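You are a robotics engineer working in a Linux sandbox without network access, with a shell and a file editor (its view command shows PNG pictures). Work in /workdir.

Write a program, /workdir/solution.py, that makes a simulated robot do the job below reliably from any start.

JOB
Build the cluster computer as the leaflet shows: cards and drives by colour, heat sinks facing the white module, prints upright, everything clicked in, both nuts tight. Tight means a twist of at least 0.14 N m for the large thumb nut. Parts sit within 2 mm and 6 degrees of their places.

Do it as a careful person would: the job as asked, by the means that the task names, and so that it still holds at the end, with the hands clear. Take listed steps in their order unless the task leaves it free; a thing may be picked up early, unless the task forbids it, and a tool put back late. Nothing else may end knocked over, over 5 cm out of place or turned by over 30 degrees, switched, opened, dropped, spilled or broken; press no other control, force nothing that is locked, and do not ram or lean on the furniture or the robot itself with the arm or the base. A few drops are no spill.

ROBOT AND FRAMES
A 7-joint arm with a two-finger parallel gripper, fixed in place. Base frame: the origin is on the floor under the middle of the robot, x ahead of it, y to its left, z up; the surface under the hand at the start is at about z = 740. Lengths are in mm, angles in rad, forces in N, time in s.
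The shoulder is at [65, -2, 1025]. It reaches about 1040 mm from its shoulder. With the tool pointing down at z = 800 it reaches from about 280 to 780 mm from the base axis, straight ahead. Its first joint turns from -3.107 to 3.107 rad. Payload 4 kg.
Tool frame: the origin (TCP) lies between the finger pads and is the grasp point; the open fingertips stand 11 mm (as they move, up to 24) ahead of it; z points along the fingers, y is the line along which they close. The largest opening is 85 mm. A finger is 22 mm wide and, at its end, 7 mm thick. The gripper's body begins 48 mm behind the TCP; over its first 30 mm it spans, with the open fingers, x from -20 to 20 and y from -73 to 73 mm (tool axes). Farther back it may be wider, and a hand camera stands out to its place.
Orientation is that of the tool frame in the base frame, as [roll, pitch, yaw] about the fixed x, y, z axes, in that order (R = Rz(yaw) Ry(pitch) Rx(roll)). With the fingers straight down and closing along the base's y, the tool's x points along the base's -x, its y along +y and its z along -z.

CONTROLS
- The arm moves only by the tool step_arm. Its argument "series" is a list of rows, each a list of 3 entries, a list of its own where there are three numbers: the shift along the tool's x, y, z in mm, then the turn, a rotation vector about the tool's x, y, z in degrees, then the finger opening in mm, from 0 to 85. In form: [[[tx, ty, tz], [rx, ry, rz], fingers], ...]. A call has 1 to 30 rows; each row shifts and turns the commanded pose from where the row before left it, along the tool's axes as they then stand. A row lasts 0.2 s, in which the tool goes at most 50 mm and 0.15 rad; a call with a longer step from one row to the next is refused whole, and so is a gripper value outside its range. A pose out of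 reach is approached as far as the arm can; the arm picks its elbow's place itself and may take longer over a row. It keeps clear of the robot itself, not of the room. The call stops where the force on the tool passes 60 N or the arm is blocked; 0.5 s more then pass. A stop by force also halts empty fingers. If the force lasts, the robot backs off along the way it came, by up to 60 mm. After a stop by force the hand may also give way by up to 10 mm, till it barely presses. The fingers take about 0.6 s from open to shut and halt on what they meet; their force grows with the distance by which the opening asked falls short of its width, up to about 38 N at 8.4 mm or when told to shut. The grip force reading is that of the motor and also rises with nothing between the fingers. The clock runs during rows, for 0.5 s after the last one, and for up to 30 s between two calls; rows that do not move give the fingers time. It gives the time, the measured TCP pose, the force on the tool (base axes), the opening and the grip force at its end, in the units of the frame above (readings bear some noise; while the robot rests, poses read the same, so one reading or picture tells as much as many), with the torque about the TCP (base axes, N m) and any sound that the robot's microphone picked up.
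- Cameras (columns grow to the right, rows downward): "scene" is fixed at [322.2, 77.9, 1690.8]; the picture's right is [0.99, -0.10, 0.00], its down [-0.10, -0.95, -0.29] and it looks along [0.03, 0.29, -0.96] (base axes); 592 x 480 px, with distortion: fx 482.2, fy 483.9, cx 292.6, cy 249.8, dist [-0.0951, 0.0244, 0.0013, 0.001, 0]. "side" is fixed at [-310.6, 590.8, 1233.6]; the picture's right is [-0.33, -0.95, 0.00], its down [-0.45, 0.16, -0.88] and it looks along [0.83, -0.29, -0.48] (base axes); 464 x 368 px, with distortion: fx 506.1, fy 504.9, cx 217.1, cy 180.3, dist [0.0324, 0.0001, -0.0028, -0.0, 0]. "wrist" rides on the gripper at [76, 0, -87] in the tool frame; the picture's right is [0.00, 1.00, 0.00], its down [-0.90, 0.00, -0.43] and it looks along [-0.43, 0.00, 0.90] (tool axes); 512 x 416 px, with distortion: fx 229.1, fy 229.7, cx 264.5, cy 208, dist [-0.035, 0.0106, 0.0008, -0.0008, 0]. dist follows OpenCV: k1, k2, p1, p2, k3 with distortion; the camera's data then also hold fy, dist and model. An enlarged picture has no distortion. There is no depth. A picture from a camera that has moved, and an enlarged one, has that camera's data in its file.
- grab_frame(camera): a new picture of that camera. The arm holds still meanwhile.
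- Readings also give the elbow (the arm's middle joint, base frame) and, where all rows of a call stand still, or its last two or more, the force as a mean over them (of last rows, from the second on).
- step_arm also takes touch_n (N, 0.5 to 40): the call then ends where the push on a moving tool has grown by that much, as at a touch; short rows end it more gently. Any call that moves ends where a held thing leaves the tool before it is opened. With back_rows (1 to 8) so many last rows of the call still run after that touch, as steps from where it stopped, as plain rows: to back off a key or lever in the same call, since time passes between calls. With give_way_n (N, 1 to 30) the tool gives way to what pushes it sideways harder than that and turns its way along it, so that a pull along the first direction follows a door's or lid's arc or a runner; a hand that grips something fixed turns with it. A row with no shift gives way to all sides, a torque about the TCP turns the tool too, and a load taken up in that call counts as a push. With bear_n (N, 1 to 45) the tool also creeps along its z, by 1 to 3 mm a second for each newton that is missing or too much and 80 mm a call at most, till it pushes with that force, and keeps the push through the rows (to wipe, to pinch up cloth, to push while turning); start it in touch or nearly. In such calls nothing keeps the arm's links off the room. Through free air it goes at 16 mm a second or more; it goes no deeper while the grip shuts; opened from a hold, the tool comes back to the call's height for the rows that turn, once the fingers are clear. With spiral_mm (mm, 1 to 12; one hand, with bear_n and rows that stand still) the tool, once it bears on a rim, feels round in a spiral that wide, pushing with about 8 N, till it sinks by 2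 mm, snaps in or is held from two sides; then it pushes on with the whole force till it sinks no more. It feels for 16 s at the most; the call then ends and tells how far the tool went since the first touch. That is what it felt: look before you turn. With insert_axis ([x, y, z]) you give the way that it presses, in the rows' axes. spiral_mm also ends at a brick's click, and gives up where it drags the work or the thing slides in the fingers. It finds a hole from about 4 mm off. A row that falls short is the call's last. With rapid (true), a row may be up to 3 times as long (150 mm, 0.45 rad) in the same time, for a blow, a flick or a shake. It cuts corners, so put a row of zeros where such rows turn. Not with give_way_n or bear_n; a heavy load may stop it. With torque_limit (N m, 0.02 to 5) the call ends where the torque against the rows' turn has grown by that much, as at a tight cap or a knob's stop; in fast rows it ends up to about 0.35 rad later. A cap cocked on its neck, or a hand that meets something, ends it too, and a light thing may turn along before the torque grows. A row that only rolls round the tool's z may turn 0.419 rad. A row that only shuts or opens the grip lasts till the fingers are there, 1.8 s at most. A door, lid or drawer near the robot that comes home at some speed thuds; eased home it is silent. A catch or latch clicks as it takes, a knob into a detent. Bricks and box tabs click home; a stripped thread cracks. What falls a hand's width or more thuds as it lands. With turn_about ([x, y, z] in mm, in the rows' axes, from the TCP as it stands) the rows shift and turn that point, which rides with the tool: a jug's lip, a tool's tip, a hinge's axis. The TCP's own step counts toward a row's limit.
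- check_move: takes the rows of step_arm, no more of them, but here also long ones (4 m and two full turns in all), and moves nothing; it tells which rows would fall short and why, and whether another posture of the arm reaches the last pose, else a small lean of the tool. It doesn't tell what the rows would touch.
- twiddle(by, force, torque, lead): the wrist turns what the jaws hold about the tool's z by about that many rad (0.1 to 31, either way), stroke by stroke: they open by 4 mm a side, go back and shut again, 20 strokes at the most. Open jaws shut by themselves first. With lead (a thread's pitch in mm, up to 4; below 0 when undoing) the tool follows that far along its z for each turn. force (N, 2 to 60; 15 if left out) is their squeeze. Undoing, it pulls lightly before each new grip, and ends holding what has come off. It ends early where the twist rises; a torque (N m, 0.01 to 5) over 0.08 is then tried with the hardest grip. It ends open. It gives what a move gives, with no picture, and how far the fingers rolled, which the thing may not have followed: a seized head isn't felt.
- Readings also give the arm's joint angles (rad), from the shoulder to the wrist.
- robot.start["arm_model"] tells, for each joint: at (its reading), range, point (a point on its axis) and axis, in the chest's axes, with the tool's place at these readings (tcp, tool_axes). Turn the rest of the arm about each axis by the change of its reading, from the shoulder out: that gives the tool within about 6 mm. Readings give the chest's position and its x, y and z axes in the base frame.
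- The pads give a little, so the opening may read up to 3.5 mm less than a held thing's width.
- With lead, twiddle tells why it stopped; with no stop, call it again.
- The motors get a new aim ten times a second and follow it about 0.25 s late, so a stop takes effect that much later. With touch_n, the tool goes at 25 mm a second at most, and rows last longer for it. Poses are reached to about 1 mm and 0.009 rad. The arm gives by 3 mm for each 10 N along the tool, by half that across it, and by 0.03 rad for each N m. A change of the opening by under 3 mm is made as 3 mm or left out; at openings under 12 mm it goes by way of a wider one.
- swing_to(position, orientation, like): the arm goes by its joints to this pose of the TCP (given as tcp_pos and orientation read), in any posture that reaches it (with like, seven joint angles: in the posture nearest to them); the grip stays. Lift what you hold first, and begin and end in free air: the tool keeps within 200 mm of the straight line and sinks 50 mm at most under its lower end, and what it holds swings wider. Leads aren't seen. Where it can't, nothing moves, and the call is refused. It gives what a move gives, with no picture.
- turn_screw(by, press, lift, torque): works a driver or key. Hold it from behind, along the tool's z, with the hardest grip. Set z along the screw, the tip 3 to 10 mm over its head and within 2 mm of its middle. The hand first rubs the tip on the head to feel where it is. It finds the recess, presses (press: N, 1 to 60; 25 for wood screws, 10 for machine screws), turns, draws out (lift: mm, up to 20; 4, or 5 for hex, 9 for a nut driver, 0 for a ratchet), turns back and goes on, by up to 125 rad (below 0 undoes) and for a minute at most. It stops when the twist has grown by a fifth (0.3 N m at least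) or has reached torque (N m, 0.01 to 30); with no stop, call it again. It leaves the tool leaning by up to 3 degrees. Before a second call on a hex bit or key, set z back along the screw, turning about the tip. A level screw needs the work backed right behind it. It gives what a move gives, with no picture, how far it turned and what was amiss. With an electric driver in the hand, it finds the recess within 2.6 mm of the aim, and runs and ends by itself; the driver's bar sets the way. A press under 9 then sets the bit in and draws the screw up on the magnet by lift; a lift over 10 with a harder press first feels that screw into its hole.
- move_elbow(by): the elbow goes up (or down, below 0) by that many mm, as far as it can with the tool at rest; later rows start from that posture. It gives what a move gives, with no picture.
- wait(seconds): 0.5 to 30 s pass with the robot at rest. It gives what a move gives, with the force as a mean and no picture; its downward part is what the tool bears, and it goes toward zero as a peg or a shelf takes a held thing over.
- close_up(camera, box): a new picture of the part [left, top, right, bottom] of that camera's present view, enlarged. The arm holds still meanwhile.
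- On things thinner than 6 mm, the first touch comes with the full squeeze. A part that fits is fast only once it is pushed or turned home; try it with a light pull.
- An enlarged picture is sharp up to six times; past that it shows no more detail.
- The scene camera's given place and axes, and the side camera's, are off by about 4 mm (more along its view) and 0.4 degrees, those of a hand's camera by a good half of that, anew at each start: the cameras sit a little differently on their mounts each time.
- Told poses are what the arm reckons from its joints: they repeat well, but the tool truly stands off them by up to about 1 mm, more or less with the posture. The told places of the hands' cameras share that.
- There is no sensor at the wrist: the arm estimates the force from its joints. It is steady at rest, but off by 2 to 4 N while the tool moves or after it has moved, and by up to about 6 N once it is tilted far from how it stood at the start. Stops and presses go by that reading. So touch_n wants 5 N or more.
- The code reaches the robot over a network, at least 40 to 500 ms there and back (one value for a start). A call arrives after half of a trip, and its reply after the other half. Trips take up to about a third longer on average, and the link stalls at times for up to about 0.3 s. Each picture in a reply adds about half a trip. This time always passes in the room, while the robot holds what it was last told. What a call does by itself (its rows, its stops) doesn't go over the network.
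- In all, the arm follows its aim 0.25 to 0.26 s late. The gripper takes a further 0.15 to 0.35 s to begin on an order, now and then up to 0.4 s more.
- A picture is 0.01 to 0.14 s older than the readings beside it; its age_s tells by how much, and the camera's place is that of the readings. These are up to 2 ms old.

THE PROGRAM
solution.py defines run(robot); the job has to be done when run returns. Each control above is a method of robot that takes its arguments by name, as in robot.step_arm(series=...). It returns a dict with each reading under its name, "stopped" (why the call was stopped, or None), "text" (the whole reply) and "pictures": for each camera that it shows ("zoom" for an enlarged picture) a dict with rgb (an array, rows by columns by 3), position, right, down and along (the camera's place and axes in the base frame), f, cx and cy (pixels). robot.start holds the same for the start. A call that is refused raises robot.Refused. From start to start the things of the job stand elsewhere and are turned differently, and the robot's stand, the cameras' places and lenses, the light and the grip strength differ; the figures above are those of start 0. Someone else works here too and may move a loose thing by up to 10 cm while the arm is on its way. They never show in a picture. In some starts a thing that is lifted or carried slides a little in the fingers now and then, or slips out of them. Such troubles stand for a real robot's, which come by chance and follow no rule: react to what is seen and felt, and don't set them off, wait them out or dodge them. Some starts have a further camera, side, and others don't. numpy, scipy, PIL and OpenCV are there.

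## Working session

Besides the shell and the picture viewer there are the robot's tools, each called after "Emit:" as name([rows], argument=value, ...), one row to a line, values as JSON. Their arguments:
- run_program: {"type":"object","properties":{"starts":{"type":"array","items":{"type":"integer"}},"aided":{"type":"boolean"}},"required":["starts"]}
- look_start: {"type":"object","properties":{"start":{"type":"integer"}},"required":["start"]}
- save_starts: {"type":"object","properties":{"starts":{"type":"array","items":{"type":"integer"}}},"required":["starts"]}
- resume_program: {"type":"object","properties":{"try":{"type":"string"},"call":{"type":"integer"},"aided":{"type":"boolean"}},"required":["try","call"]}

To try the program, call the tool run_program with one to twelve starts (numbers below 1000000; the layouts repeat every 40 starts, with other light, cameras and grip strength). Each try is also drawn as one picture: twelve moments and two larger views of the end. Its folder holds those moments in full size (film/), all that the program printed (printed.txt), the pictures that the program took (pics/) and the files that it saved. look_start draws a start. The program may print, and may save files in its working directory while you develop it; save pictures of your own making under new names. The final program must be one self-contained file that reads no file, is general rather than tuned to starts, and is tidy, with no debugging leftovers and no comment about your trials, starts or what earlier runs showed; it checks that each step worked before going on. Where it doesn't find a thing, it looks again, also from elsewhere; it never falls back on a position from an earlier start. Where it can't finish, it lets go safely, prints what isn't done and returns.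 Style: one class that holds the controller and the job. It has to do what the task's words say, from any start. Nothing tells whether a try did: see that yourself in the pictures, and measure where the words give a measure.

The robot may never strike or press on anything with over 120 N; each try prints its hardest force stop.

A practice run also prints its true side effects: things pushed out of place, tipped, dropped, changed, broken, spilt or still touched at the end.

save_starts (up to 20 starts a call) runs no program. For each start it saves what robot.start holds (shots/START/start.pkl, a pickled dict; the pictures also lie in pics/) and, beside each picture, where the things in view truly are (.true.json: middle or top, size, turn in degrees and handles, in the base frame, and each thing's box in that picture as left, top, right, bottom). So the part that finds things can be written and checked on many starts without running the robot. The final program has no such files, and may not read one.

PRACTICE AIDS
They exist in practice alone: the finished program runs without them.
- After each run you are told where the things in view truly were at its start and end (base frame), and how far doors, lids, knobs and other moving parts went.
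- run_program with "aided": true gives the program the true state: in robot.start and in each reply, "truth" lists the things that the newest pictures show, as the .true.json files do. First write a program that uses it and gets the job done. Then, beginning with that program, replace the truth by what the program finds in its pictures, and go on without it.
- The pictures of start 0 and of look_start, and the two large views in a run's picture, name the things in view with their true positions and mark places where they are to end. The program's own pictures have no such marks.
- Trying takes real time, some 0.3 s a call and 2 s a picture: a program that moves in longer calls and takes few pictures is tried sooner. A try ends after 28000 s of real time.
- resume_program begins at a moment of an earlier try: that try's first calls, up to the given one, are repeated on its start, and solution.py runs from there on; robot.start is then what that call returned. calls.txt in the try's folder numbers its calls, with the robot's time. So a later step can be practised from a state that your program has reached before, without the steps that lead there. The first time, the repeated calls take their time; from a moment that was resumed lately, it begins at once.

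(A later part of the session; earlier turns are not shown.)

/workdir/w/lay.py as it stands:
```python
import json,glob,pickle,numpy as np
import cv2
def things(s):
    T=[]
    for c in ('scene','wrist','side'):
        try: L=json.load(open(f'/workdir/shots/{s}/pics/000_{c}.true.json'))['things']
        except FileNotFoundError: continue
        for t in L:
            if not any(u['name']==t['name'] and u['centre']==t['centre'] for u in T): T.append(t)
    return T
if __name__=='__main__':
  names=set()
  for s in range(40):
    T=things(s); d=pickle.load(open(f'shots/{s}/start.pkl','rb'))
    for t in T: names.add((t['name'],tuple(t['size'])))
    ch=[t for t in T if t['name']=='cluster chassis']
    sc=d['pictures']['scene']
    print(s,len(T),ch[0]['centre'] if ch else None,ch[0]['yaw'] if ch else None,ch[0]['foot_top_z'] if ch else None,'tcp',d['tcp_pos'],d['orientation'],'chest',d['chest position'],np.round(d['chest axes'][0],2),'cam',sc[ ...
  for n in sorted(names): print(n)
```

```bash
cd /workdir; sed -n 1,340p src/d_job.py
```

```text
# ---------------------------------------------------------------- the controller and the job

SURE = 0.48        # the rating from which a sighting counts as the thing itself
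LIGHT_TOUCH = 8.0  # N
NUT_TWIST = 0.22   # N m, safely over what counts as tight
NUT_PITCH = 0.7    # mm


class Trouble(Exception):
    """A step that didn't work out."""


class Builder:
    """Moves the arm, looks through its cameras and builds the kit, one part after the other."""

    def __init__(self, robot):
        self.robot = robot
        self.table = 740.0
        self.chassis = None
        self.chassis_shape = chassis_shape()
        self.parts = kit()
        self.leaflets = []
        self.surveys = 0
        self.held = self.hold = self.in_hand = self.gripped = None
        self.clicked = False
        self.sightings = []
        self.camera_error = np.eye(4)
        self.bias = np.zeros(3)
        self.mat = None
        self.note(robot.start)
        self.gap = min(85.0, robot.start['finger_gap'])
        wrist = robot.start['pictures']['wrist']
        self.mount = inv(self.tool) @ self.camera_pose(wrist)
        self.lens = self.view_of(wrist)

    # ------------------------------------------------------------ moving

    def note(self, reply):
        """Takes in the readings of a reply, and notices the loss of a held part."""
        self.state = reply
        self.tool = pose(reply['tcp_pos'] + self.bias, Rotation.from_euler('xyz', reply['orientation']).as_matrix())
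        self.listen(reply)
        if self.held and (reply['finger_gap'] < self.hold.width - 5 or 'left the tool' in (reply['stopped'] or '')):
            part, self.held = self.held, None
            part.at, part.hint = None, self.tool[:3, 3]
            raise Trouble('it slipped out of the fingers')

    def listen(self, reply):
        self.clicked |= any(line.startswith('heard') and ('snap' in line or 'click' in line)
                            for line in reply['text'].splitlines())

    def follow(self, poses, **options):
        """Leads the tool through closely spaced poses; tells whether it got to the last one."""
        poses = [self.tool] + poses
        steps = [offset(a, b) for a, b in zip(poses, poses[1:])]
        rows = [[step[:3].round(3).tolist(), np.degrees(step[3:]).round(3).tolist(), float(self.gap)] for step in steps]
        for first in range(0, len(rows), 30):
            self.note(self.robot.step_arm(series=rows[first:first + 30], **options))
            miss = offset(poses[min(first + 30, len(rows))], self.tool)
            if self.state['stopped'] or norm(miss[:3]) > 8 or norm(miss[3:]) > 0.05:
                return False
        return True

    def move(self, *goals, stride=45.0, pause=0, **options):
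        """Moves the tool to one pose after the other, then rests for some rows."""
        poses = [self.tool]
        for goal in goals:
            twist = np.clip(self.state['joint angles'][6], -1, 1) if len(poses) == 1 else 0.0
            poses += path(poses[-1], goal, stride, twist)
        return self.follow(poses[1:] + [poses[-1]] * pause, **options)

    def nudge(self, goal, **options):
        """A fine move; it leaves out a turn that is too small for the arm to make."""
        if norm(offset(self.tool, goal)[3:]) < 0.009:
            point = self.in_hand[:3, 3] if self.held else np.zeros(3)
            goal = pose(apply(goal, point) - apply(self.tool, point)) @ self.tool
        return self.move(goal, **options)

    def set_gap(self, gap):
        self.gap = gap
        self.move(pause=1)

    def draw_back(self, distance):
        """Takes the hand up and out; a second go makes up for a stop by the force that is still on it."""
        clear = drawn_in(backed(self.tool, distance))
        return self.move(clear, stride=20) or self.move(clear, stride=20)

    def aloft(self, tool, extra=0.0):
        """The pose over a given one at which the hand and its load pass over all but the leaflets."""
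        tops = [apply(at, body.corners)[:, 2].max() for body, at in self.surroundings(tall=False)]
        lowest = min(apply(at, body.corners)[:, 2].min() for body, at in self.load(tool))
        return drawn_in(raised(tool, max(max(tops + [self.table + 100]) + 20 + extra - lowest, 0)))

    def load(self, tool):
        """The hand and what it holds, each as a shape and its pose."""
        if self.held:
            return [(hand_shape(self.hold.width), tool), (self.held.shape, tool @ self.in_hand)]
        return [(hand_shape(round(self.gap)), tool)]

    def clear_of_leaflets(self, tool):
        return all(clearance(body, at, self.leaflets) > 10 for body, at in self.load(tool))

    def travel(self, goal):
        """Goes to a pose by way of free air."""
        step = offset(self.tool, goal)
        way = [goal]
        if norm(step[:3]) > 25 or norm(step[3:]) > 0.2:
            for extra in range(0, 200, 40):
                way = [self.aloft(self.tool, extra), self.aloft(goal, extra), goal]
                if all(map(self.clear_of_leaflets, path(way[0], way[1], 25)[:-1])):
                    break
        if not self.move(*way):
            raise Trouble('the arm was held up on its way')

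    def swing(self, tool):
        """Goes to a pose in free air by the joints, so that the elbow ends up straight over the arm."""
        direction, *_, twist = posture(tool)
        try:
            self.note(self.robot.swing_to(position=tool[:3, 3].tolist(),
                                          orientation=Rotation.from_matrix(tool[:3, :3]).as_euler('xyz').tolist(),
                                          like=[direction, 0.4, 0.0, 1.4, 0.0, 1.3, twist]))
        except self.robot.Refused:
            self.travel(tool)

    # ------------------------------------------------------------ looking

    @staticmethod
    def camera_pose(picture):
        axes = np.c_[picture['right'], picture['down'], picture['along']]
        return pose(picture['position'], Rotation.from_matrix(axes).as_matrix())

    def view_of(self, picture):
        return SimpleNamespace(camera=self.camera_pose(picture), f=picture['f'], cover=[], rgb=picture['rgb'],
                               maps={}, mat=self.mat,
                               centre=np.array([picture['cx'], picture['cy']]),
                               image=cv2.GaussianBlur(picture['rgb'].astype(np.float32), (0, 0), 1.0))

    def look(self, points):
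        """An enlarged picture from the wrist that shows these points."""
        self.lens.camera = self.tool @ self.mount
        size = np.array(self.lens.image.shape[1::-1])
        pixels = np.clip(project(self.lens, points), 0, size)
        middle, half = (pixels.max(0) + pixels.min(0)) / 2, np.maximum(np.ptp(pixels, axis=0) / 2 + 4, size / 12)
        return self.enlarge(np.r_[np.clip(middle - half, 0, size - 40), np.clip(middle + half, 40, size)])

    def look_round(self, bottom=0.57):
        """Two enlarged pictures that show what the wrist camera sees past the fingers."""
        size = np.tile(self.lens.image.shape[1::-1], 2)
        return [self.enlarge(size * (left, bottom - 0.57, left + 0.57, bottom)) for left in (0, 0.43)]

    def enlarge(self, box):
        reply = self.robot.close_up(camera='wrist', box=[int(value) for value in box])
        self.listen(reply)
        view = self.view_of(reply['pictures']['zoom'])
        view.told = view.camera
        self.reckon(view.told)
        view.tool = self.tool
        view.camera = view.told @ self.camera_error
        view.cover = [(hand_shape(round(min(self.state['finger_gap'], 85)), False), self.tool)] + self.leaflets
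        return view

    def reckon(self, camera):
        """Reconciles the tool's readings with the told places of the wrist camera, which are steadier."""
        self.sightings.append((self.tool[:3, :3], camera[:3, 3] - self.state['tcp_pos'],
                               self.tool[:3, :3].T @ camera[:3, :3]))
        turns, gaps, mounts = map(np.array, zip(*self.sightings))
        terms = np.vstack([np.c_[turn, np.eye(3)] for turn in turns] + [0.2 * np.eye(6)[:3]])
        solution = np.linalg.lstsq(terms, np.r_[gaps.ravel(), 0.2 * CAMERA_MOUNT], rcond=None)[0]
        self.mount, self.bias = pose(solution[:3], Rotation.from_matrix(mounts.mean(0)).as_matrix()), solution[3:]
        self.tool = camera @ inv(self.mount)

    def viewpoint(self, target, twist, height, slant=0.15):
        """The tool pose from which the camera, about this high over a point, has it well clear of the fingers."""
        for height in height + np.arange(0, 200, 25):
            tool = pointing_down((0, 0, 0), bearing(target) + twist)
            tool[:3, 3] = target + height * Z - apply(tool @ self.mount, (0, 0, 0)) + slant * height * tool[:3, 0]
            tool = leaned(tool, target)
            if self.clear_of_leaflets(tool):
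                break
        return tool

    def peer(self, target, twist, height):
        """Pictures of the table round a point."""
        self.travel(self.viewpoint(target, twist, height))
        return self.look_round()

    # ------------------------------------------------------------ knowing where things are

    def surroundings(self, apart_from=None, tall=True):
        """The known things on the table, each as a shape and its pose."""
        things = [(part.shape, part.at) for part in self.parts
                  if part.at is not None and part is not apart_from and part is not self.held]
        if self.chassis is not None:
            things.append((self.chassis_shape, self.chassis))
        return things + (self.leaflets if tall else [])

    def assembly(self):
        """The chassis with all that is built into it, as one shape."""
        return joined([(self.chassis_shape, np.eye(4))] + [(part.shape, part.seat) for part in self.parts if part.done])

    def place_chassis(self, at):
        self.chassis = pose(np.r_[at[:2, 3], self.table], heading(at) * Z)
        for part in self.parts:
            if part.seated:
                part.at = self.chassis @ part.seat

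    def spot_chassis(self, views, centre, radius):
        """Searches pictures for the chassis; tells whether they show it."""
        places = search(model('chassis', self.assembly(), self.chassis_shape.solids[0]), [np.eye(4)], views, centre,
                        radius, ())
        if places and places[0].score > 0.4:
            self.place_chassis(places[0].at)
            return True
        return False

    def find_chassis(self):
        """Looks for the chassis, first in the direction in which the scene camera looks."""
        scene = self.camera_pose(self.robot.start['pictures']['scene'])
        ahead = bearing(apply(scene, (self.table - scene[2, 3]) / scene[2, 2] * Z))
        for turn, radius in ((0, 500), (-0.5, 560), (0.5, 560), (0, 380), (-1.1, 480), (1.1, 480), (0, 660)):
            spot = apply(pose(SHOULDER * (1, 1, 0), (ahead + turn) * Z), (radius, 0, self.table))
            self.swing(self.viewpoint(spot, 0, 420))
            views = self.look_round()
            for view in views:
                view.mat = mat_tone(views)
            if self.spot_chassis(views, spot, 400):
                return
        raise Trouble('the chassis is nowhere to be seen')

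    def calibrate(self):
        """Measures the chassis from several sides, and with it how the wrist camera sits on its mount."""
        centre = apply(self.chassis, (0, 10, 10))
        views = []
        for twist, height in ((-2.0, 230), (-0.7, 290), (0.7, 230), (2.0, 290)):
            self.travel(self.viewpoint(centre, twist, height))
            views.append(self.look(bounds(self.chassis_shape, self.chassis, 5)))
            if len(views) == 1:
                self.chassis = fit(self.chassis_shape, self.chassis, views, (), (10, 10, 1, 0.001, 0.001, 0.1),
                                   widths=(6, 3, 1.5, 0.8)).at
        stiffness = np.diag(np.array([20, 20, 0.5, 1e-4, 1e-4, 0.1, 3, 3, 3, 0.005, 0.005, 0.005]) ** -2.0)
        start, step = pose(np.r_[self.chassis[:2, 3], self.table], heading(self.chassis) * Z), np.zeros(12)
        for width in (2.5, 1.5, 0.8, 0.5, 0.3):
            searches = [edge_search(self.chassis_shape, self.chassis, view, (), 3 * width) for view in views]
            for _ in range(4):
                normal, pull = stiffness.copy(), -stiffness @ step
                for found in filter(None, searches):
                    error, trust = edge_errors(found, self.chassis, width)
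                    slopes = np.c_[edge_slopes(found, self.chassis, self.chassis),
                                   -edge_slopes(found, self.chassis, found.view.camera)]
                    normal += (slopes.T * trust * 0.15 / width) @ slopes
                    pull += (slopes.T * trust * 0.15 / width) @ error
                step += np.linalg.solve(normal, pull)
                self.chassis, self.camera_error = moved(start, step[:6]), moved(np.eye(4), step[6:])
                for view in views:
                    view.camera = view.told @ self.camera_error
        self.table, self.mat = self.chassis[2, 3], mat_tone(views)

    def survey(self):
        """Looks all round the chassis for the leaflets and the loose parts, each time from other places."""
        centre = self.chassis[:3, 3]
        frame = pose(centre, (bearing(centre) + 0.35 * self.surveys) * Z)
        views = []
        for outward, left, twist in ((-100, 160, 0), (70, 220, 0.6), (230, 150, 0), (230, -130, 0), (60, -170, -0.6),
                                     (-100, -130, 0)):
            views += self.peer(apply(frame, (outward, left, 0)), twist, 400)
        while not self.surveys and len(self.leaflets) < 3 and (at := leaflet(views, centre)) is not None:
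            self.leaflets.append((leaflet_shape(130, 3), at))
            for view in views:
                view.cover.append(self.leaflets[-1])
                view.maps.pop('open', None)
        self.surveys += 1
        for part in self.parts:
            if part.at is not None and not part.seated:
                if settle(part, part.at, views, self.surroundings(apart_from=part), 3.0).score < 0.3:
                    part.at, part.hint = None, part.at[:3, 3]
        self.identify([part for part in self.parts if part.at is None], views, centre, 480)

    def identify(self, parts, views, centre, radius):
        """Gives lost parts the best rated places in the pictures; like parts tend to stand together."""
        def rank(pair):
            found, part = pair
            company = any(other.kind == part.kind and 15 < norm((near.at - found.at)[:3, 3]) < 100
                          for near, other in pairs if near.score > 0.4)
            return norm((found.at[:3, 3] - centre)[:2]) / 2000 - found.score - 0.15 * company

        others = self.surroundings()
        places = {part.name: part for part in parts}
        places = {name: search(part, [pose(part.stand * Z)], views, centre, radius, others) for name, part in places.items()}
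        pairs = [(found, part) for part in parts for found in places[part.name] if found.score > 0.15]
        doubtful = set()
        for found, part in sorted(pairs, key=rank):
            if part.at is None and id(part) not in doubtful and not taken(part, found.at, self.surroundings()):
                if found.score > SURE:
                    part.at, part.hint = found.at, None
                else:
                    part.hint = found.at[:3, 3]
                    doubtful.add(id(part))
        for part in parts:
            if part.at is not None and back_to_front(part, part.at, views, self.surroundings(apart_from=part)):
                part.at = part.at @ pose(turn=np.pi * Z)
            if all(other.at is not None for other in parts if other.name == part.name) and not part.decoys:
                part.decoys = [apply(found.at, part.key.centre) for found in places[part.name]
                               if norm((found.at - part.at)[:3, 3]) > 30 and not taken(part, found.at, self.surroundings())]

    def inspect_hint(self, part):
        """Takes a closer look round the place where a part may be, from two sides."""
        if part.at is None and part.hint is not None:
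            spot, part.hint = np.r_[part.hint[:2], self.table], None
            views = []
            for twist in (-1.0, 1.0):
                self.travel(self.viewpoint(spot, twist, 310, 0.35))
                views += self.look_round(0.7)
            self.identify([part], views, spot, 180)

    def hunt(self, part):
        """Looks for a part until its place is known: first where it may be, then all over the mat."""
        self.inspect_hint(part)
        for _ in range(2):
            if part.at is None:
                self.survey()
                self.inspect_hint(part)
        if part.at is None:
            part.decoys = []
            raise Trouble('it is nowhere to be seen')

    # ------------------------------------------------------------ choosing a grip

    def strain(self, tool, gap, others, lift):
        """How awkward a tool pose is: infinite if it is out of reach or the hand has no room there."""
        if not (in_reach(tool) and in_reach(backed(tool, lift))):
            return np.inf
        hand = hand_shape(round(gap))
        if apply(tool, hand.corners)[:, 2].min() < self.table + 0.5:
            return np.inf
        room = 8.0
        for back in (0, 25, 55):
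            room = clearance(hand, backed(tool, back), others, room)
            if room < 0.5:
```

```bash
cd /workdir; sed -n 340,670p src/d_job.py
```

```text
            if room < 0.5:
                return np.inf
        return (8 - room) / 8 + 2 * lean(tool) + max(0, abs(posture(tool)[5]) - 2.2)

    def best_pose(self, part, at, tool, gap, lift):
        """Of the like poses of a part at a place, the least awkward for a given hold, and how awkward it is."""
        others = self.surroundings(apart_from=part)
        choices = [at @ pose(turn=2 * np.pi * turn / part.turns * Z) for turn in range(part.turns)]
        choices.sort(key=lambda choice: abs(posture(choice @ tool)[5] - posture(self.tool)[5]))
        best = (np.inf, None)
        for rank, choice in enumerate(choices):
            if best[0] > 0.05 * rank:
                cost = 0.05 * rank + self.strain(choice @ tool, gap, others, lift)
                best = min(best, (cost, choice), key=lambda pair: pair[0])
        return best

    def plan(self, part):
        """Chooses the hold that suits both where a part lies and its seat."""
        best, least = None, np.inf
        for hold in sorted(part.holds, key=lambda hold: hold.cost):
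            if hold.cost >= least:
                break
            cost, source = self.best_pose(part, part.at, hold.grip, hold.gap, 30)
            if hold.cost + cost < least:
                cost += self.best_pose(part, self.chassis @ part.seat, hold.tool, hold.width + 6, part.entry + 10)[0]
                if hold.cost + cost < least:
                    best, least = (hold, source), hold.cost + cost
        if best is None:
            part.at, part.hint = None, part.at[:3, 3]
            raise Trouble('the hand has no room to take it')
        self.hold, part.at = best

    # ------------------------------------------------------------ taking a part

    def confirm(self, part, between_fingers=False):
        """Checks in a close picture that a loose part is still where it was seen, and refines its pose.

        Tells whether it has changed only a little. Between the fingers, too little shows to judge its colours.
        """
        spread = 2.0 if between_fingers else 4.0
        view = self.look(bounds(part.shape, part.at, 2 * spread))
        found = settle(part, part.at, [view], self.surroundings(apart_from=part), spread)
        if found.support < 0.4 or not between_fingers and (found.support < 0.53 or found.match < 0.15):
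            part.decoys.append(apply(part.at, part.key.centre))
            part.at, part.hint = None, part.at[:3, 3]
            raise Trouble('it is not where it was seen')
        step, part.at = offset(part.at, found.at), found.at
        return norm(step[:3]) < 2 * spread and norm(step[3:]) < 0.2

    def take(self, part):
        """Picks a part up."""
        self.clicked = False
        if abs(self.state['joint angles'][2]) > 0.8:
            self.move(self.aloft(self.tool, 60))
            self.swing(self.tool)
        if part.at is None:
            self.hunt(part)
        for _ in range(3):
            self.plan(part)
            self.gap = self.hold.gap
            self.travel(drawn_in(backed(part.at @ self.hold.grip, 55)))
            if self.confirm(part):
                break
        self.move(backed(part.at @ self.hold.grip, 30))
        if not self.nudge(part.at @ self.hold.grip, touch_n=LIGHT_TOUCH):
            self.hold.cost += 1
            raise Trouble('the fingers met something beside it')
        if not self.confirm(part, between_fingers=True):
            raise Trouble('it does not lie as it seemed to')
        if norm(offset(self.tool, part.at @ self.hold.grip)[:3]) > 1.8:
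            self.nudge(part.at @ self.hold.grip, touch_n=LIGHT_TOUCH)
        step = offset(self.hold.grip, inv(part.at) @ self.tool) * (1, 0, 1, 0, 1, 0)
        self.set_gap(0.0)
        if not -4 < self.state['finger_gap'] - self.hold.width < 2.5:
            raise Trouble('the fingers did not close on it squarely')
        self.held, self.in_hand = part, inv(moved(self.hold.tool, step))
        self.gripped = self.in_hand
        if not self.move(raised(self.tool, part.stand + 15), stride=10):
            raise Trouble('it would not come up')

    def check_heat_sink(self):
        """Makes sure which way round the held card is."""
        part = self.held
        self.move(self.aloft(self.tool))
        view = self.look(bounds(part.shape, self.tool @ self.in_hand, 8))
        if fins_misplaced(self.feel(view, ()).at, view):
            half_turn = pose(turn=np.pi * Z)
            part.at, self.in_hand, self.gripped = part.at @ half_turn, self.in_hand @ half_turn, self.gripped @ half_turn

    def feel(self, view, others):
        """Measures how the held part sits between the fingers, where it may have slid."""
        def fitted(start, spread, widths):
            return fit(self.held.shape, start, [view], others, spread, frame, widths)

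        frame, start = view.tool @ pose(15 * Z), view.tool @ self.gripped
        found = fitted(start, (1.0, 0.7, 1.0, 0.01, 0.02, 0.01), (1.0, 0.5, 0.3))
        slid = max((fitted(frame @ pose(down * Z, pitch * Y) @ inv(frame) @ start, (4, 0.7, 4, 0.04, 0.1, 0.01),
                           (3.0, 1.5, 0.7, 0.3)) for down in (0, 6) for pitch in (0, -0.2, 0.2)),
                   key=lambda other: other.support)
        if slid.support > max(found.support + 0.07, 0.4):
            found, self.gripped = slid, inv(view.tool) @ slid.at
        self.in_hand = inv(view.tool) @ found.at
        return found

    def let_go(self):
        """Opens the fingers and draws them back."""
        self.held = None
        self.set_gap(self.hold.width + 6)
        self.draw_back(45)

    def put_back(self):
        """Sets the held part down where it was taken from."""
        part = self.held
        self.travel(drawn_in(raised(part.at @ inv(self.in_hand), part.stand + 15)))
        self.feel(self.look(bounds(part.shape, self.tool @ self.in_hand, 8)), ())
        self.nudge(raised(part.at @ inv(self.in_hand), part.stand + 5))
        self.move(raised(self.tool, -part.stand - 15), touch_n=LIGHT_TOUCH, stride=3)
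        part.at = self.tool @ self.in_hand
        self.let_go()

    # ------------------------------------------------------------ building a part in

    def sight(self, seat, reach=1.0):
        """Measures the held part and its seat in one picture; gives the tool pose that has the part seated."""
        part, assembly = self.held, self.assembly()
        around = apply(self.chassis @ seat, 25 * reach * np.array([X, Y, -X, -Y]))
        view = self.look(np.vstack([around] + [bounds(part.shape, at, 3) for at in (self.tool @ self.in_hand, self.chassis @ seat)]))
        held = self.feel(view, [(assembly, self.chassis)])
        found = fit(assembly, self.chassis, [view], [(part.shape, held.at)],
                    (reach, reach, 0.3, 0.002, 0.002, 0.005 * reach), self.chassis @ seat, (reach, reach / 2, 0.5, 0.3))
        if found.support < 0.36 and reach > 1:
            centre = self.chassis[:3, 3]
            if not self.spot_chassis(self.peer(centre, posture(self.tool)[5], 380), centre, 180):
                raise Trouble('the chassis is not where it was')
            raise Trouble('the chassis has been moved')
        self.place_chassis((found.at + self.chassis) / 2)
        return found.at @ seat @ inv(self.in_hand)

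    def short_of(self, seated):
        """How far the held part is from its seat: sideways, and in height."""
        step = (self.tool @ self.in_hand - seated @ self.in_hand)[:3, 3]
        return norm(step[:2]), step[2]

    def bring(self, part):
        """Carries the held part to the chassis and lines it up just over its seat; gives that seat."""
        for _ in range(2):
            cost, goal = self.best_pose(part, self.chassis @ part.seat, inv(self.in_hand), self.hold.width, part.entry + 5)
            if goal is None or cost == np.inf:
                self.put_back()
                raise Trouble('it has slid too far in the fingers')
            seat, before = inv(self.chassis) @ goal, self.in_hand
            self.travel(self.aloft(raised(goal, part.entry + 10) @ inv(self.in_hand)))
            seated = self.sight(seat, 2.0)
            if norm(offset(before, self.in_hand) / (3, 3, 3, 0.05, 0.05, 0.05)) < 1:
                break
        self.move(raised(seated, max(self.short_of(seated)[1] - 25, part.entry + 10)))
        for _ in range(4):
            if not self.nudge(raised(seated, part.entry + 3), stride=15, touch_n=LIGHT_TOUCH):
                self.draw_back(8)
            seated = self.sight(seat)
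            if self.short_of(seated)[0] < 0.6:
                break
        return seat

    def push(self, force):
        """Pushes straight down up to a force."""
        self.move(raised(self.tool, -0.3 * force - 10), stride=2, touch_n=force)

    def feel_in(self, force):
        """Feels round for the opening under the held part, then pushes."""
        self.move(pause=5, bear_n=force, spiral_mm=3.0, insert_axis=(self.tool[:3, :3].T @ -Z).tolist())

    def insert(self, part):
        """Sets the held part into its seat, as far as the grip can push it, and lets go."""
        if part.kind == 'card':
            self.check_heat_sink()
        seat = self.bring(part)
        self.clicked = False
        self.move(raised(self.tool, -part.entry - 12), touch_n=LIGHT_TOUCH, stride=5)
        short = self.short_of(self.sight(seat))[1]
        if short > part.snug and not self.clicked:
            self.feel_in(10)
            short = self.short_of(self.sight(seat))[1]
        allowed = part.snug
        if part.snap and short < part.snug:
            grip = self.in_hand
            self.push(part.snap)
            if not self.clicked:
                short = self.short_of(self.sight(seat))[1]
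                if short > 3 and norm((self.in_hand - grip)[:3, 3]) < 2.5:
                    self.feel_in(part.snap)
                    short, allowed = self.short_of(self.sight(seat))[1], 3.0
        if short > allowed and not self.clicked:
            raise Trouble('it would not go into its seat')
        part.seated, part.at = True, self.chassis @ part.seat if self.clicked else self.tool @ self.in_hand
        self.let_go()

    def check_seat(self, part):
        """Looks whether a part that was lost over its seat has dropped into it."""
        seat = self.chassis @ part.seat
        if part.at is None and part.hint is not None and norm((part.hint - seat[:3, 3])[:2]) < 50:
            self.travel(self.viewpoint(apply(seat, part.shape.middle), np.clip(posture(self.tool)[5], -2, 2), 220, 0.35))
            view, others = self.look(bounds(part.shape, seat, 12)), self.surroundings()
            found = max((fit(part.shape, raised(seat, height), [view], others, (0.7, 0.7, 2, 0.02, 0.02, 0.02))
                         for height in (0, part.snug - 1.5)), key=lambda found: found.support)
            if found.support > 0.53 and colour_match(part.shape, found.at, [view], others) > 0.25:
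                part.seated, part.at, part.hint = True, found.at, None

    def height_in_seat(self, part):
        """Checks that a part which was let go stands in its seat; tells how far over its end place."""
        view = self.look(bounds(part.shape, part.at, 8))
        found = fit(part.shape, part.at, [view], self.surroundings(apart_from=part), (0.7, 0.7, 2, 0.02, 0.02, 0.02),
                    widths=(2.0, 1.0, 0.5, 0.3))
        if found.support < 0.3:
            part.seated, part.at, part.hint = False, None, part.at[:3, 3]
            raise Trouble('it did not stay in its seat')
        return found.at[2, 3] - (self.chassis @ part.seat)[2, 3]

    def press_home(self, part):
        """Presses with shut fingers on a part that stands in its seat."""
        top = pointing_down((SLOTS['green'] * (part.kind == 'backplane'), 0, part.shape.corners[:, 2].max() + finger_reach(0)), 0)
        tool = min((self.chassis @ part.seat @ top @ pose(turn=turn * Z) for turn in (0, np.pi)),
                   key=lambda tool: abs(posture(tool)[5] - posture(self.tool)[5]) + 10 * (not in_reach(tool)))
        self.gap = 0.0
        self.travel(raised(tool, 30))
        self.move(raised(tool, -6), touch_n=LIGHT_TOUCH, stride=5)
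        for force in (30, 40):
            if not self.clicked:
                self.push(force)
        self.draw_back(15)
        part.at = self.chassis @ part.seat
        self.gap = self.hold.width + 6
        self.draw_back(25)

    def tighten(self, part):
        """Runs a nut down its rod in rolls that keep within the wrist's turn, until it resists twice in a row."""
        rod, resisted = (self.chassis @ part.seat)[:3, 3], 0
        for _ in range(24):
            self.gap = 28.0
            tool = pointing_down(np.r_[rod[:2], part.at[2, 3] + 2.5 + finger_reach(20)], bearing(rod) + 2.0)
            if norm(self.tool[:3, 3] - tool[:3, 3]) > 10:
                self.travel(raised(tool, 20))
            roll = posture(self.tool)[5] - posture(tool)[5]
            self.follow([self.tool @ pose(turn=share * roll * Z) for share in np.linspace(0, 1, 2 + int(abs(roll) / 0.4))])
            if not self.move(tool, touch_n=LIGHT_TOUCH):
                raise Trouble('the fingers met something beside it')
            self.note(self.robot.twiddle(by=4.0, lead=NUT_PITCH, torque=NUT_TWIST))
            part.at = raised(part.at, -NUT_PITCH * self.state['fingers rolled'] / (2 * np.pi))
            part.at[2, 3] = max(part.at[2, 3], rod[2])
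            stopped = self.state['stopped'] or ''
            if stopped and 'twist' not in stopped:
                raise Trouble(stopped)
            resisted = resisted + 1 if stopped else 0
            if resisted == 2:
                self.draw_back(45)
                return
        raise Trouble('it would not come tight')

    def secure(self, part):
        """Does what a part in its seat still needs, and checks the outcome."""
        self.height_in_seat(part)
        if part.kind == 'nut':
            self.tighten(part)
        elif part.snap and not self.clicked:
            self.press_home(part)
        else:
            return
        height = self.height_in_seat(part)
        if height > 3 and not self.clicked:
            part.seated, part.at = part.kind == 'nut', raised(self.chassis @ part.seat, height)
            raise Trouble('it stands too high')

    # ------------------------------------------------------------ the job

    def build_in(self, part):
        """Takes one part to its place; after a mishap it clears the hand and goes on from how things stand."""
        for attempt in range(1, 11):
            try:
                self.check_seat(part)
                if not part.seated:
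                    if not self.held:
                        self.take(part)
                    self.insert(part)
                self.secure(part)
                part.done, part.at = True, self.chassis @ part.seat
                return
            except Trouble as trouble:
                print(f'{part.name}: {trouble}')
                self.recover(part, attempt % 3 == 0)
        raise Trouble(f'the {part.name} could not be built in')

    def recover(self, part, start_over):
        """Takes the hand out of harm's way; to start over, it puts its load back and will try another hold."""
        try:
            if not self.held and self.hold:
                self.set_gap(max(self.gap, self.hold.width + 6))
            self.draw_back(part.entry + 10 if self.held else 45)
            if self.hold and start_over:
                self.hold.cost += 2
                if self.held:
                    self.put_back()
        except Trouble as trouble:
            print(f'{part.name}: {trouble}')

    def build(self):
        try:
            self.find_chassis()
            self.calibrate()
            self.survey()
            for part in self.parts:
                self.inspect_hint(part)
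            for part in self.parts:
                self.build_in(part)
        except Trouble as trouble:
            print(f'Stopping: {trouble}.')
        self.retire()
        missing = [part.name for part in self.parts if not part.done]
        print(f'Not built in: {", ".join(missing)}.' if missing else 'The cluster computer is built.')

    def retire(self):
        """Leaves the hand empty and high over the work."""
        try:
            if self.held:
                self.put_back()
            self.move(self.aloft(self.tool, 80))
        except Trouble as trouble:
            print(f'While clearing the hand: {trouble}.')


def run(robot):
    Builder(robot).build()
```

```bash
cd /workdir; for f in w/devlog.py w/quick.py w/mk.sh w/drop.py w/td0.py w/tf.py w/brief.sh; do echo "=== $f"; cat $f; done
```

```text
=== w/devlog.py


# ===== development only
import time, pickle, os, traceback, sys
np.set_printoptions(suppress=True, precision=2, linewidth=220)
START = int(os.getcwd().split('start')[-1]) if 'start' in os.getcwd() else 0
LOG = open('log.txt', 'w'); T0 = time.time(); CNT = SimpleNamespace(call=0, pic=0, fit=0); _print = print
def log(*a): _print(*a, file=LOG, flush=True)
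def print(*a): log('!!!', f'#{CNT.call}', *a); _print(*a)
def deg(v): return np.round(np.asarray(v) * [1, 1, 1, 57.3, 57.3, 57.3], 2)
def pp(f): return np.r_[f[:3, 3], np.degrees([heading(f), np.arccos(min(1, abs(f[2, 2])))])].round(1)
def extra(st):
    known = ('clock', 'tcp_pos', 'orientation', 'force', 'wrist_torque', 'finger_gap', 'grasp_force', 'joint', 'elbow', 'chest', 'mean force', 'stops so far')
    return ' | '.join(l for l in st['text'].split('\n') if not l.startswith(known))
class Spy:
    def __init__(s, r): s.r = r; s.start = r.start; s.Refused = r.Refused
    def __getattr__(s, n):
        def f(**k):
            CNT.call += 1; out = getattr(s.r, n)(**k)
            if n not in ('close_up', 'grab_frame', 'step_arm'): log(f'  #{CNT.call}', n, {a: np.round(b, 2).tolist() for a, b in k.items() if a != 'series'}, out.get('tcp_pos'), 'F', out.get('force'), 'T', out.get('wrist_torque'), out.get('finger_gap'), f"t={out.get('clock')}", extra(out))
            elif n == 'step_arm' and extra(out): log(f'  #{CNT.call} says', extra(out).replace('the force on the tool changed by as much as was asked; the commanded pose now lies on the row\'s line, as far along as the tool got', 'touch'))
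            elif 'heard' in out['text']: log(f'  #{CNT.call} says', out['text'])
            return out
        return f
_fit = fit
def overlay(v, items, others=()):
    im = np.clip(v.rgb * 1.25, 0, 255).astype(np.uint8)
    for th, at, col in items:
        pl = edges_in_view(th, at, v, others)[0]
        for p in project(v, apply(at, pl)): cv2.circle(im, (int(p[0] * 16), int(p[1] * 16)), 13, col, -1, cv2.LINE_AA, 4)
    return im
def mark(v, thing, at, others=()):
    if not hasattr(v, 'n'): return
    base = getattr(v, 'drawn', None); im = overlay(v, [(thing, at, (255, 0, 255) if base is None else (0, 255, 255))], others)
    if base is not None: im = np.where((im != np.clip(v.rgb * 1.25, 0, 255).astype(np.uint8)).any(2)[..., None], im, base)
    v.drawn = im; os.makedirs('ov', exist_ok=True); cv2.imwrite(f'ov/{v.n:03d}.jpg', im[..., ::-1])
FITS = []
def fit(thing, at, views, others, spread, frame=None, *a, **k):
    r = _fit(thing, at, views, others, spread, frame, *a, **k)
    who = sys._getframe(1).f_code.co_name
    if who == 'fitted': FITS.append(r)
    elif who not in ('settle', 'leaflet'):
        log(f'    fit[{who}] pic{getattr(views[-1], "n", "?")} step', deg(r.step), f'sup {r.support:.2f} n {r.seen:.0f} at', pp(r.at)); mark(views[-1], thing, r.at, others)
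    return r
_settle = settle
def settle(part, at, views, others, spread):
    r = _settle(part, at, views, others, spread)
    if sys._getframe(1).f_code.co_name == 'confirm':
        log(f'    confirm pic{views[-1].n} step', deg(offset(at, r.at)), f'sup {r.support:.2f} match {r.match:.2f} n {r.seen:.0f} at', pp(r.at)); mark(views[-1], part.shape, r.at, others)
    return r
_search = search
def search(part, *a):
    r = _search(part, *a); seen = []
    for f in r:
        if all(norm((f.at - g.at)[:3, 3]) > 8 for g in seen): seen.append(f)
    log('    search', part.name, ' | '.join(f'{f.score:.2f} ({f.support:.2f}/{f.match:.2f}) {pp(f.at)[[0, 1, 3]].round()}' for f in seen[:3])); return r
_fins = fins_misplaced
def fins_misplaced(at, view):
    side = np.sign(apply(inv(at), view.camera[:3, 3])[0]); heights = np.arange(31, 46, 0.3)
    levels = tones(sample(view.image, project(view, apply(at, np.array([[(10 * side, y, z) for y in range(-12, 13)] for z in heights])))))[..., 0].mean(1)
    levels -= np.polyval(np.polyfit(heights, levels, 2), heights); r = _fins(at, view)
    log(f'    fins pic{view.n} side {side} ripple {abs(np.mean(levels * np.exp(2j * np.pi * heights / FIN_PITCH))):.3f}', 'FLIPPED' if r else ''); return r
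KEEP = ('at', 'hint', 'decoys', 'seated', 'done')
class Dev(Builder):
    def __init__(s, robot, state=None):
        spy = Spy(robot)
        if state: spy.start = {**robot.start, 'pictures': pickle.load(open('/workdir/shots/0/start.pkl', 'rb'))['pictures']}
        Builder.__init__(s, spy)
        if state: s.restore(f'/workdir/runs/{state}.pkl'); s.note(robot.start)
    def follow(s, poses, **k):
        goal = poses[-1]; ok = None
        try: ok = Builder.follow(s, poses, **k)
        finally: log(f'  #{CNT.call} move', pp(goal), 'miss', deg(offset(goal, s.tool)), {a: b for a, b in k.items() if a != 'insert_axis'} or '', 'F', s.state['force'], 'gap', s.state['finger_gap'], f"t={s.state['clock']}", '' if ok else 'STOP')
        return ok
    def enlarge(s, *a, **k):
        v = Builder.enlarge(s, *a, **k); CNT.pic += 1; v.n = CNT.call
        os.makedirs('views', exist_ok=True)
        pickle.dump(dict(n=v.n, camera=v.camera, told=v.told, f=v.f, centre=v.centre, rgb=v.rgb, tool=v.tool, gap=s.state['finger_gap'], chassis=s.chassis, in_hand=s.in_hand, gripped=s.gripped, mat=s.mat, leaflets=[l[1] for l in s.leaflets], held=s.held and s.held.name, parts=[(p.name, p.at, p.done) for p in s.parts]), open(f'views/{v.n:03d}.pkl', 'wb'))
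        return v
    def save(s, tag):
        d = {k: v for k, v in vars(s).items() if k not in ('robot', 'parts', 'held', 'state', 'chassis_shape', 'leaflets')}
        d['_parts'] = [{k: v for k, v in vars(p).items() if k in KEEP} for p in s.parts]; d['_leaflets'] = [l[1] for l in s.leaflets]
        d['_held'] = None if s.held is None else [p is s.held for p in s.parts].index(True)
        d['_call'] = CNT.call; pickle.dump(d, open(f'state_{tag}.pkl', 'wb')); log(f'== saved {tag} at call {CNT.call} t={s.state["clock"]} real {time.time() - T0:.0f} cpu {time.process_time():.0f} joints', s.state['joint angles'])
    def restore(s, f):
        d = pickle.load(open(f, 'rb'))
        for p, q in zip(s.parts, d.pop('_parts')): vars(p).update(q)
        CNT.call = d.pop('_call'); h = d.pop('_held'); s.held = None if h is None else s.parts[h]; s.leaflets = [(leaflet_shape(130, 3), at) for at in d.pop('_leaflets')]
        vars(s).update(d); s.state = s.robot.start
    def build_in(s, part):
        k = [p is part for p in s.parts].index(True); s.save(str(k)); log('=====', k, part.name); Builder.build_in(s, part)
    def recover(s, part, *a):
        s.save(f'c{CNT.call}'); Builder.recover(s, part, *a)
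    def carry_on(s, last=99):
        try:
            for k, part in enumerate(s.parts):
                if not part.done and k <= last: s.build_in(part)
        except Trouble as trouble: print(f'Stopping: {trouble}.')
        s.retire()
    def orbit(s, heights=(260, 290, 260, 290)):
        centre = apply(s.chassis, (0, 10, 20)); V = []
        for twist, h in zip((-2.0, -0.7, 0.7, 2.0), heights):
            s.travel(s.viewpoint(centre, twist, h)); V.append(s.look(bounds(s.assembly(), s.chassis, 3))); log('orbit', V[-1].n)
        ch = _fit(s.chassis_shape, s.chassis, V, [(p.shape, p.at) for p in s.parts if p.done], (2, 2, 1, .002, .002, .01)).at
        for p in s.parts:
            if p.done:
                r = _fit(p.shape, ch @ p.seat, V, s.surroundings(apart_from=p), (2, 2, 3, .03, .03, .03 if p.turns < 3 else 1e-4)); log('   END', p.name, deg(r.step), f'sup {r.support:.2f} n {r.seen:.0f}')
    def feel(s, view, others):
        FITS.clear(); g = s.gripped; r = Builder.feel(s, view, others)
        log(f'    feel pic{view.n} sup {FITS[0].support:.2f} wide {max(f.support for f in FITS[1:]):.2f} n {r.seen:.0f} in hand', deg(offset(s.hold.tool, inv(s.in_hand))), 'SLID' if s.gripped is not g else ''); mark(view, s.held.shape, r.at, others); return r
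    def sight(s, seat, *a):
        m = Builder.sight(s, seat, *a); log('    sight miss', deg(offset(m @ s.in_hand, s.tool @ s.in_hand))); return m
    def height_in_seat(s, part):
        h = Builder.height_in_seat(s, part); log(f'    height in seat {h:.1f} clicked {s.clicked}'); return h
    def plan(s, part):
        t0 = time.process_time(); Builder.plan(s, part); h = s.hold
        log('    plan', h.width, h.tool[:3, 3], f'cost {h.cost:.2f} gap {h.gap}', posture(part.at @ h.grip), f'{time.process_time() - t0:.1f}s')
    def calibrate(s):
        Builder.calibrate(s); log('calibrated', pp(s.chassis), deg(offset(np.eye(4), s.camera_error)), s.mat)
    def survey(s):
        log('survey'); Builder.survey(s); log('  leaflets', [pp(l[1]) for l in s.leaflets], 'unknown', [p.name for p in s.parts if p.at is None])
def guarded(f):
    try: f()
    except Exception: log(traceback.format_exc()); _print('EXC', traceback.format_exc().splitlines()[-1])
=== w/quick.py
class Quick(Dev):
    def tighten(s, part):
        if START % 4 == 0 and part is s.parts[13]: return Dev.tighten(s, part)
        s.clicked = True
=== w/mk.sh
#!/bin/bash
cat /workdir/src/[a-d]_*.py /workdir/w/devlog.py - > /workdir/solution.py
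=== w/drop.py
class Dropper(Dev):
    def listen(s, reply):
        s.last_truth = reply.get('truth'); Dev.listen(s, reply)
    def look_round(s, bottom=0.57):
        size = np.tile(s.lens.image.shape[1::-1], 2); V = []; T = []
        for left in (0, 0.43):
            V.append(s.enlarge(size * (left, bottom - 0.57, left + 0.57, bottom))); T.append(s.last_truth)
        s.last_truth = T; return V
    def go(s):
        rng = np.random.default_rng(START); out = []
        s.find_chassis(); s.calibrate(); s.survey()
        order = [[6, 15, 10, 3, 1, 12, 7, 16, 5, 13, 8, 17], [0, 7, 16, 11, 4, 2, 8, 17, 14, 6, 15, 10], [8, 17, 5, 3, 10, 1, 6, 15, 11, 4, 7, 16]][START % 3]
        for k in order:
            part = s.parts[k]; log('=====', k, part.name); first = CNT.call
            try:
                home = part.at; s.take(part)
                goal = s.best_pose(part, s.chassis @ part.seat, inv(s.in_hand), s.hold.width, 20)[1]
                way = [s.aloft(s.tool), s.aloft(raised(goal, part.entry + 10) @ inv(s.in_hand))]
                poses = [s.tool] + path(s.tool, way[0], 45) + path(way[0], way[1], 45)
                row = int(rng.choice([0, 0, 1, 1, 2, 2, 3, 4, 5])); poses = poses[:row + 6]
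                steps = [offset(a, b) for a, b in zip(poses, poses[1:])]
                rows = [[st[:3].round(3).tolist(), np.degrees(st[3:]).round(3).tolist(), 0.0 if i < row else s.hold.width + 14.0] for i, st in enumerate(steps)]
                s.held = None; part.at = None; s.gap = s.hold.width + 14.0
                s.note(s.robot.step_arm(series=rows)); s.note(s.robot.wait(seconds=1.5))
                spot = np.r_[s.tool[:2, 3], s.table]; spot = (spot + np.r_[home[:2, 3], s.table]) / 2; s.gap = 85.0; a = CNT.call; seen = {}
                for twist in (-1.7, 0, 1.7):
                    s.travel(s.viewpoint(spot, twist, 310, 0.35)); s.look_round(0.7)
                    seen[twist] = s.last_truth
                out.append(dict(k=k, row=row, home=home, spot=spot, views=(a, CNT.call), truth=list(seen.values()), parts=[p.at for p in s.parts]))
                pickle.dump(out, open('drops.pkl', 'wb'))
            except Trouble as t:
                log('!!!', t); s.recover(part, False)
def run(robot): b = Dropper(robot); log(type(robot.start.get('truth')), str(robot.start.get('truth'))[:300]); guarded(b.go)
=== w/td0.py
from crops import *
K=kit()
def samples():
    out=[]
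    for d in sorted(glob.glob('/workdir/runs/026_*')):
        for e in pickle.load(open(d+'/drops.pkl','rb')):
            e['run']=d.split('/')[-1]; p=K[e['k']]; T=[]
            for two in e['truth']:
                for t in two:
                    t=t['things'] if isinstance(t,dict) else t
                    T+=t or []
            T=[t for t in T if t['name'].split()[-1]==p.kind and (' ' not in p.name or t['name'].split()[0]==p.name.split()[0])]
            T=[t for t in T if not any(q is not None and K[i].name==p.name and norm(apply(q,K[i].shape.middle)-t['centre'])<5 for i,q in enumerate(e['parts']))]
            T.sort(key=lambda t:norm(np.array(t['centre'])-e['spot'])); e['t']=T[0] if T else None; out.append(e)
    return out
if __name__=='__main__':
    ims=[];L=[]
    for i,e in enumerate(samples()):
        t=e['t']
        if t is None: print(i,e['run'],K[e['k']].name,'none'); continue
        if t['tilt']<2: continue
        V=views_of(e['run'],range(e['views'][0],e['views'][1]+1)); c=np.array(t['centre'])
        V.sort(key=lambda v:norm(project(v,c)-(256,208))); im=crop(V[0],c,55,170)
        if im is None: im=np.zeros((170,170,3),np.uint8)
        ims.append(im); L.append(f"{i} {K[e['k']].kind} r{e['row']} t{t['tilt']} z{t['centre'][2]-740:.0f}")
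    print(len(samples()),len(ims)); tile(ims,9,labels=L)
=== w/tf.py
from td0 import *
import time
S=samples(); ids=eval(sys.argv[1]); out=[]
for i in ids:
    e=S[i]; t=e['t']; P=kit(); p=P[e['k']]
    if t is None: continue
    V=views_of(e['run'],range(e['views'][0],e['views'][1]+1)); others=[(q.shape,at) for q,at in zip(P,e['parts']) if at is not None]+[(chassis_shape(),V[0].chassis)]
    t0=time.time(); R=search_fallen(p,V,e['spot'],220,others); c=np.array(t['centre'])
    def err(f): return norm(apply(f.at,p.shape.middle)-c), abs(np.degrees(np.arccos(f.at[2,2]))-t['tilt'])
    good=[f for f in R if err(f)[0]<4 and (err(f)[1]<7 or p.kind in('pillar','fan','plate'))]; bad=[f for f in R if err(f)[0]>30]; amb=[f for f in R if not any(f is g for g in good+bad)]
    ok=bool(good) and good[0] is R[0]
    print(i,p.name,f"t{t['tilt']}",'ok  ' if ok else 'FAIL',f'good {good[0].score:.2f} ({good[0].support:.2f}/{good[0].match:.2f}) err {err(good[0])[0]:.1f} {err(good[0])[1]:.0f}' if good else 'good -',f'near {amb[0].score:.2f} {err(amb[0])[0]:.0f} {err(amb[0])[1]:.0f}' if amb else '',f'far {bad[0].score:.2f}' if bad else '',f'{time.time()-t0:.0f}s',flush=True)
=== w/brief.sh
#!/bin/bash
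# brief view of a log: parts, troubles, sounds, spirals, slides, end state
grep -E "=====|!!!|heard|spiral|SLID|FLIPPED|END|Error|unknown|height in|left the|slip" "$1" | sed -E "s/the commanded pose is now the measured one//; s/ +/ /g; s/move \[[^]]*\] miss \[[^]]*\]//" | cut -c1-${2:-170}
```

```bash
cd /workdir/w; cat crops.py; cat dev.py | head -60; python3 td0.py; ls -la *.png | tail -5; cat show.py
```

```text
from dev import *
def views_of(d,ns):
    V=loadviews(d,ns)
    for v in V: v.maps={}; v.cover+= [(leaflet_shape(130,3),a) for a in v.leaflets]
    return V
def crop(v,pt,r=40,size=200):
    p=project(v,np.asarray(pt,float)); s=v.f/apply(inv(v.camera),pt)[2]*r
    if not (0<p[0]<v.rgb.shape[1] and 0<p[1]<v.rgb.shape[0]): return None
    M=np.array([[2*s/size,0,p[0]-s],[0,2*s/size,p[1]-s]])
    return cv2.warpAffine(v.rgb,M,(size,size),flags=cv2.INTER_CUBIC|cv2.WARP_INVERSE_MAP)
if __name__=='__main__':
    d=sys.argv[1]; a,b=int(sys.argv[2]),int(sys.argv[3]); pt=[float(x) for x in sys.argv[4:7]]; r=float(sys.argv[7])
    V=views_of(d,range(a,b+1)); C=[(crop(v,pt,r,300),v.n) for v in V]; C=[c for c in C if c[0] is not None]
    tile([c[0] for c in C],4,labels=[c[1] for c in C]); print(V[0].rgb.shape,V[0].f)
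import sys,pickle,glob,json
sys.path.insert(0,'/workdir/w')
from show import tile
import numpy as np
np.set_printoptions(suppress=True,precision=2,linewidth=160)
for f in sorted(glob.glob('/workdir/src/[a-c]_*.py')): exec(compile(open(f).read(),f,'exec'))
def rawview(pic,gap=85,tool=None,fix=np.eye(4)):
    R=np.c_[pic['right'],pic['down'],pic['along']]; u,_,vt=np.linalg.svd(R)
    told=pose(pic['position'],u@vt)
    img=cv2.GaussianBlur(pic['rgb'].astype(np.float32),(0,0),1.0)
    v=SimpleNamespace(told=told,camera=told@fix,f=pic['f'],centre=np.array([pic['cx'],pic['cy']]),image=img,rgb=pic['rgb'],cover=[])
    if tool is not None: v.cover=[(hand_shape(gap,False),tool)]; v.tool=tool
    return v
def toolpose(r): return pose(r['tcp_pos'],Rotation.from_euler('xyz',r['orientation']).as_matrix())
def ortho(v,at,xr,yr,z,s):
    xs=np.arange(xr[0],xr[1],1/s); ys=np.arange(yr[1],yr[0],-1/s)
    G=np.stack(list(np.meshgrid(xs,ys))+[np.full((len(ys),len(xs)),float(z))],-1)
    im=sample(v.rgb,project(v,apply(at,G))).copy()
    return im
def grid(im,xr,yr,s,step=10):
    o=im.copy()
    for x in np.arange(np.ceil(xr[0]/step)*step,xr[1],step): cv2.line(o,(int(round((x-xr[0])*s)),0),(int(round((x-xr[0])*s)),9999),(255,255,0) if x else (255,0,0),1)
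    for y in np.arange(np.ceil(yr[0]/step)*step,yr[1],step): cv2.line(o,(0,int(round((yr[1]-y)*s))),(9999,int(round((yr[1]-y)*s))),(255,255,0) if y else (255,0,0),1)
    return cv2.addWeighted(o,0.25,im,0.75,0)
def draw(v,items,s=1,others=(),gain=1.0):
    im=cv2.resize(np.clip(v.rgb*gain,0,255).astype(np.uint8),None,fx=s,fy=s,interpolation=cv2.INTER_CUBIC)
    for th,at in items:
        pl,_,w,_=edges_in_view(th,at,v,[o for o in list(items)+list(others) if o[1] is not at])
        for p in (project(v,apply(at,pl))+0.5)*s-0.5: cv2.circle(im,(int(p[0]*16),int(p[1]*16)),14,(255,0,255),-1,cv2.LINE_AA,4)
    return im
def bundle(build,P,free,views,at,dofs=(0,1,5),fix=np.eye(4),fixfree=False,widths=(2,1.2,0.8,0.5,0.35,0.25,0.25),per_view=0,verbose=True,others=()):
    """fit model params, pose, hand-eye (and small per-view shifts)"""
    P=dict(P); nv=len(views); pv=np.zeros((nv,6))
    def cams(fix,pv):
        for v,q in zip(views,pv): v.camera=moved(v.told@fix,q)
    for w in widths:
        cams(fix,pv); th=build(**P)
        F=[edge_search(th,at,v,others,3*w) for v in views]
        for it in range(3):
            cams(fix,pv); n00=len(th.edges); th=build(**P)
            if len(th.edges)!=n00: break
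            A=[];b=[];W=[]
            ths=[build(**{**P,k:P[k]+1e-3}) for k in free] if it==0 else ths; th0=th if it==0 else th0
            for iv,f in enumerate(F):
                if f is None: continue
                def pl(t):
                    eye=apply(inv(at),f.view.camera[:3,3]); e=t.edges[f.number]
                    ax=e[:,:3]-e[:,9:10]*(e[:,3:6]+e[:,6:9]); ray=unit(eye-ax); a=(ray*e[:,3:6]).sum(1); bb=(ray*e[:,6:9]).sum(1)
                    out=np.where(((a>0)&(bb>0))[:,None],e[:,3:6]+e[:,6:9],abs(bb)[:,None]*e[:,3:6]+abs(a)[:,None]*e[:,6:9])
                    return ax+e[:,9:10]*unit(out)
                if len(th.edges)!=(n0:=getattr(f,'n0',len(th.edges))): continue
                f.n0=n0
                f.place=pl(th); p0=pl(th0)
                e,t=edge_errors(f,at,w); J=edge_slopes(f,at,at)
                Jp=np.array([((pl(x)-p0)*J[:,:3]).sum(1)/1e-3 if len(x.edges)==n0 else 0*e for x in ths]).reshape(len(free),len(e)).T
                rel=inv(f.view.camera)@at; loc=apply(rel,f.place); push=J[:,:3]@rel[:3,:3].T
                Jc=-np.c_[push,np.cross(loc,push)]
                Jv=np.zeros((len(e),6*nv)); Jv[:,6*iv:6*iv+6]=Jc
                A.append(np.c_[J[:,list(dofs)],Jp,Jc,Jv]);b.append(e);W.append(t)
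            if not A: break
9 026_start0 nut none
20 026_start15 nut none
42 026_start40 nut none
68 43
-rw-r--r-- 1 agent agent 3596375 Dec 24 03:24 m0.png
-rw-r--r-- 1 agent agent 1023494 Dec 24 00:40 m2.png
-rw-r--r-- 1 agent agent 3651759 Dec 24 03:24 m20.png
-rw-r--r-- 1 agent agent 2432981 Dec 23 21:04 m3.png
-rw-r--r-- 1 agent agent 2176215 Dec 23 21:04 m4.png
import pickle,sys,cv2,numpy as np
def tile(ims,cols,out='/workdir/w/m.png',scale=1.0,labels=None):
    ims=[cv2.resize(np.ascontiguousarray(i[...,::-1]),None,fx=scale,fy=scale,interpolation=cv2.INTER_AREA if scale<1 else cv2.INTER_CUBIC) for i in ims]
    h=max(i.shape[0] for i in ims);w=max(i.shape[1] for i in ims)
    M=np.zeros(((len(ims)+cols-1)//cols*h,cols*w,3),np.uint8)
    for k,i in enumerate(ims):
        if labels: cv2.putText(i,str(labels[k]),(3,12),cv2.FONT_HERSHEY_SIMPLEX,0.45,(0,255,255),1)
        M[k//cols*h:k//cols*h+i.shape[0],k%cols*w:k%cols*w+i.shape[1]]=i
    cv2.imwrite(out,M)
```

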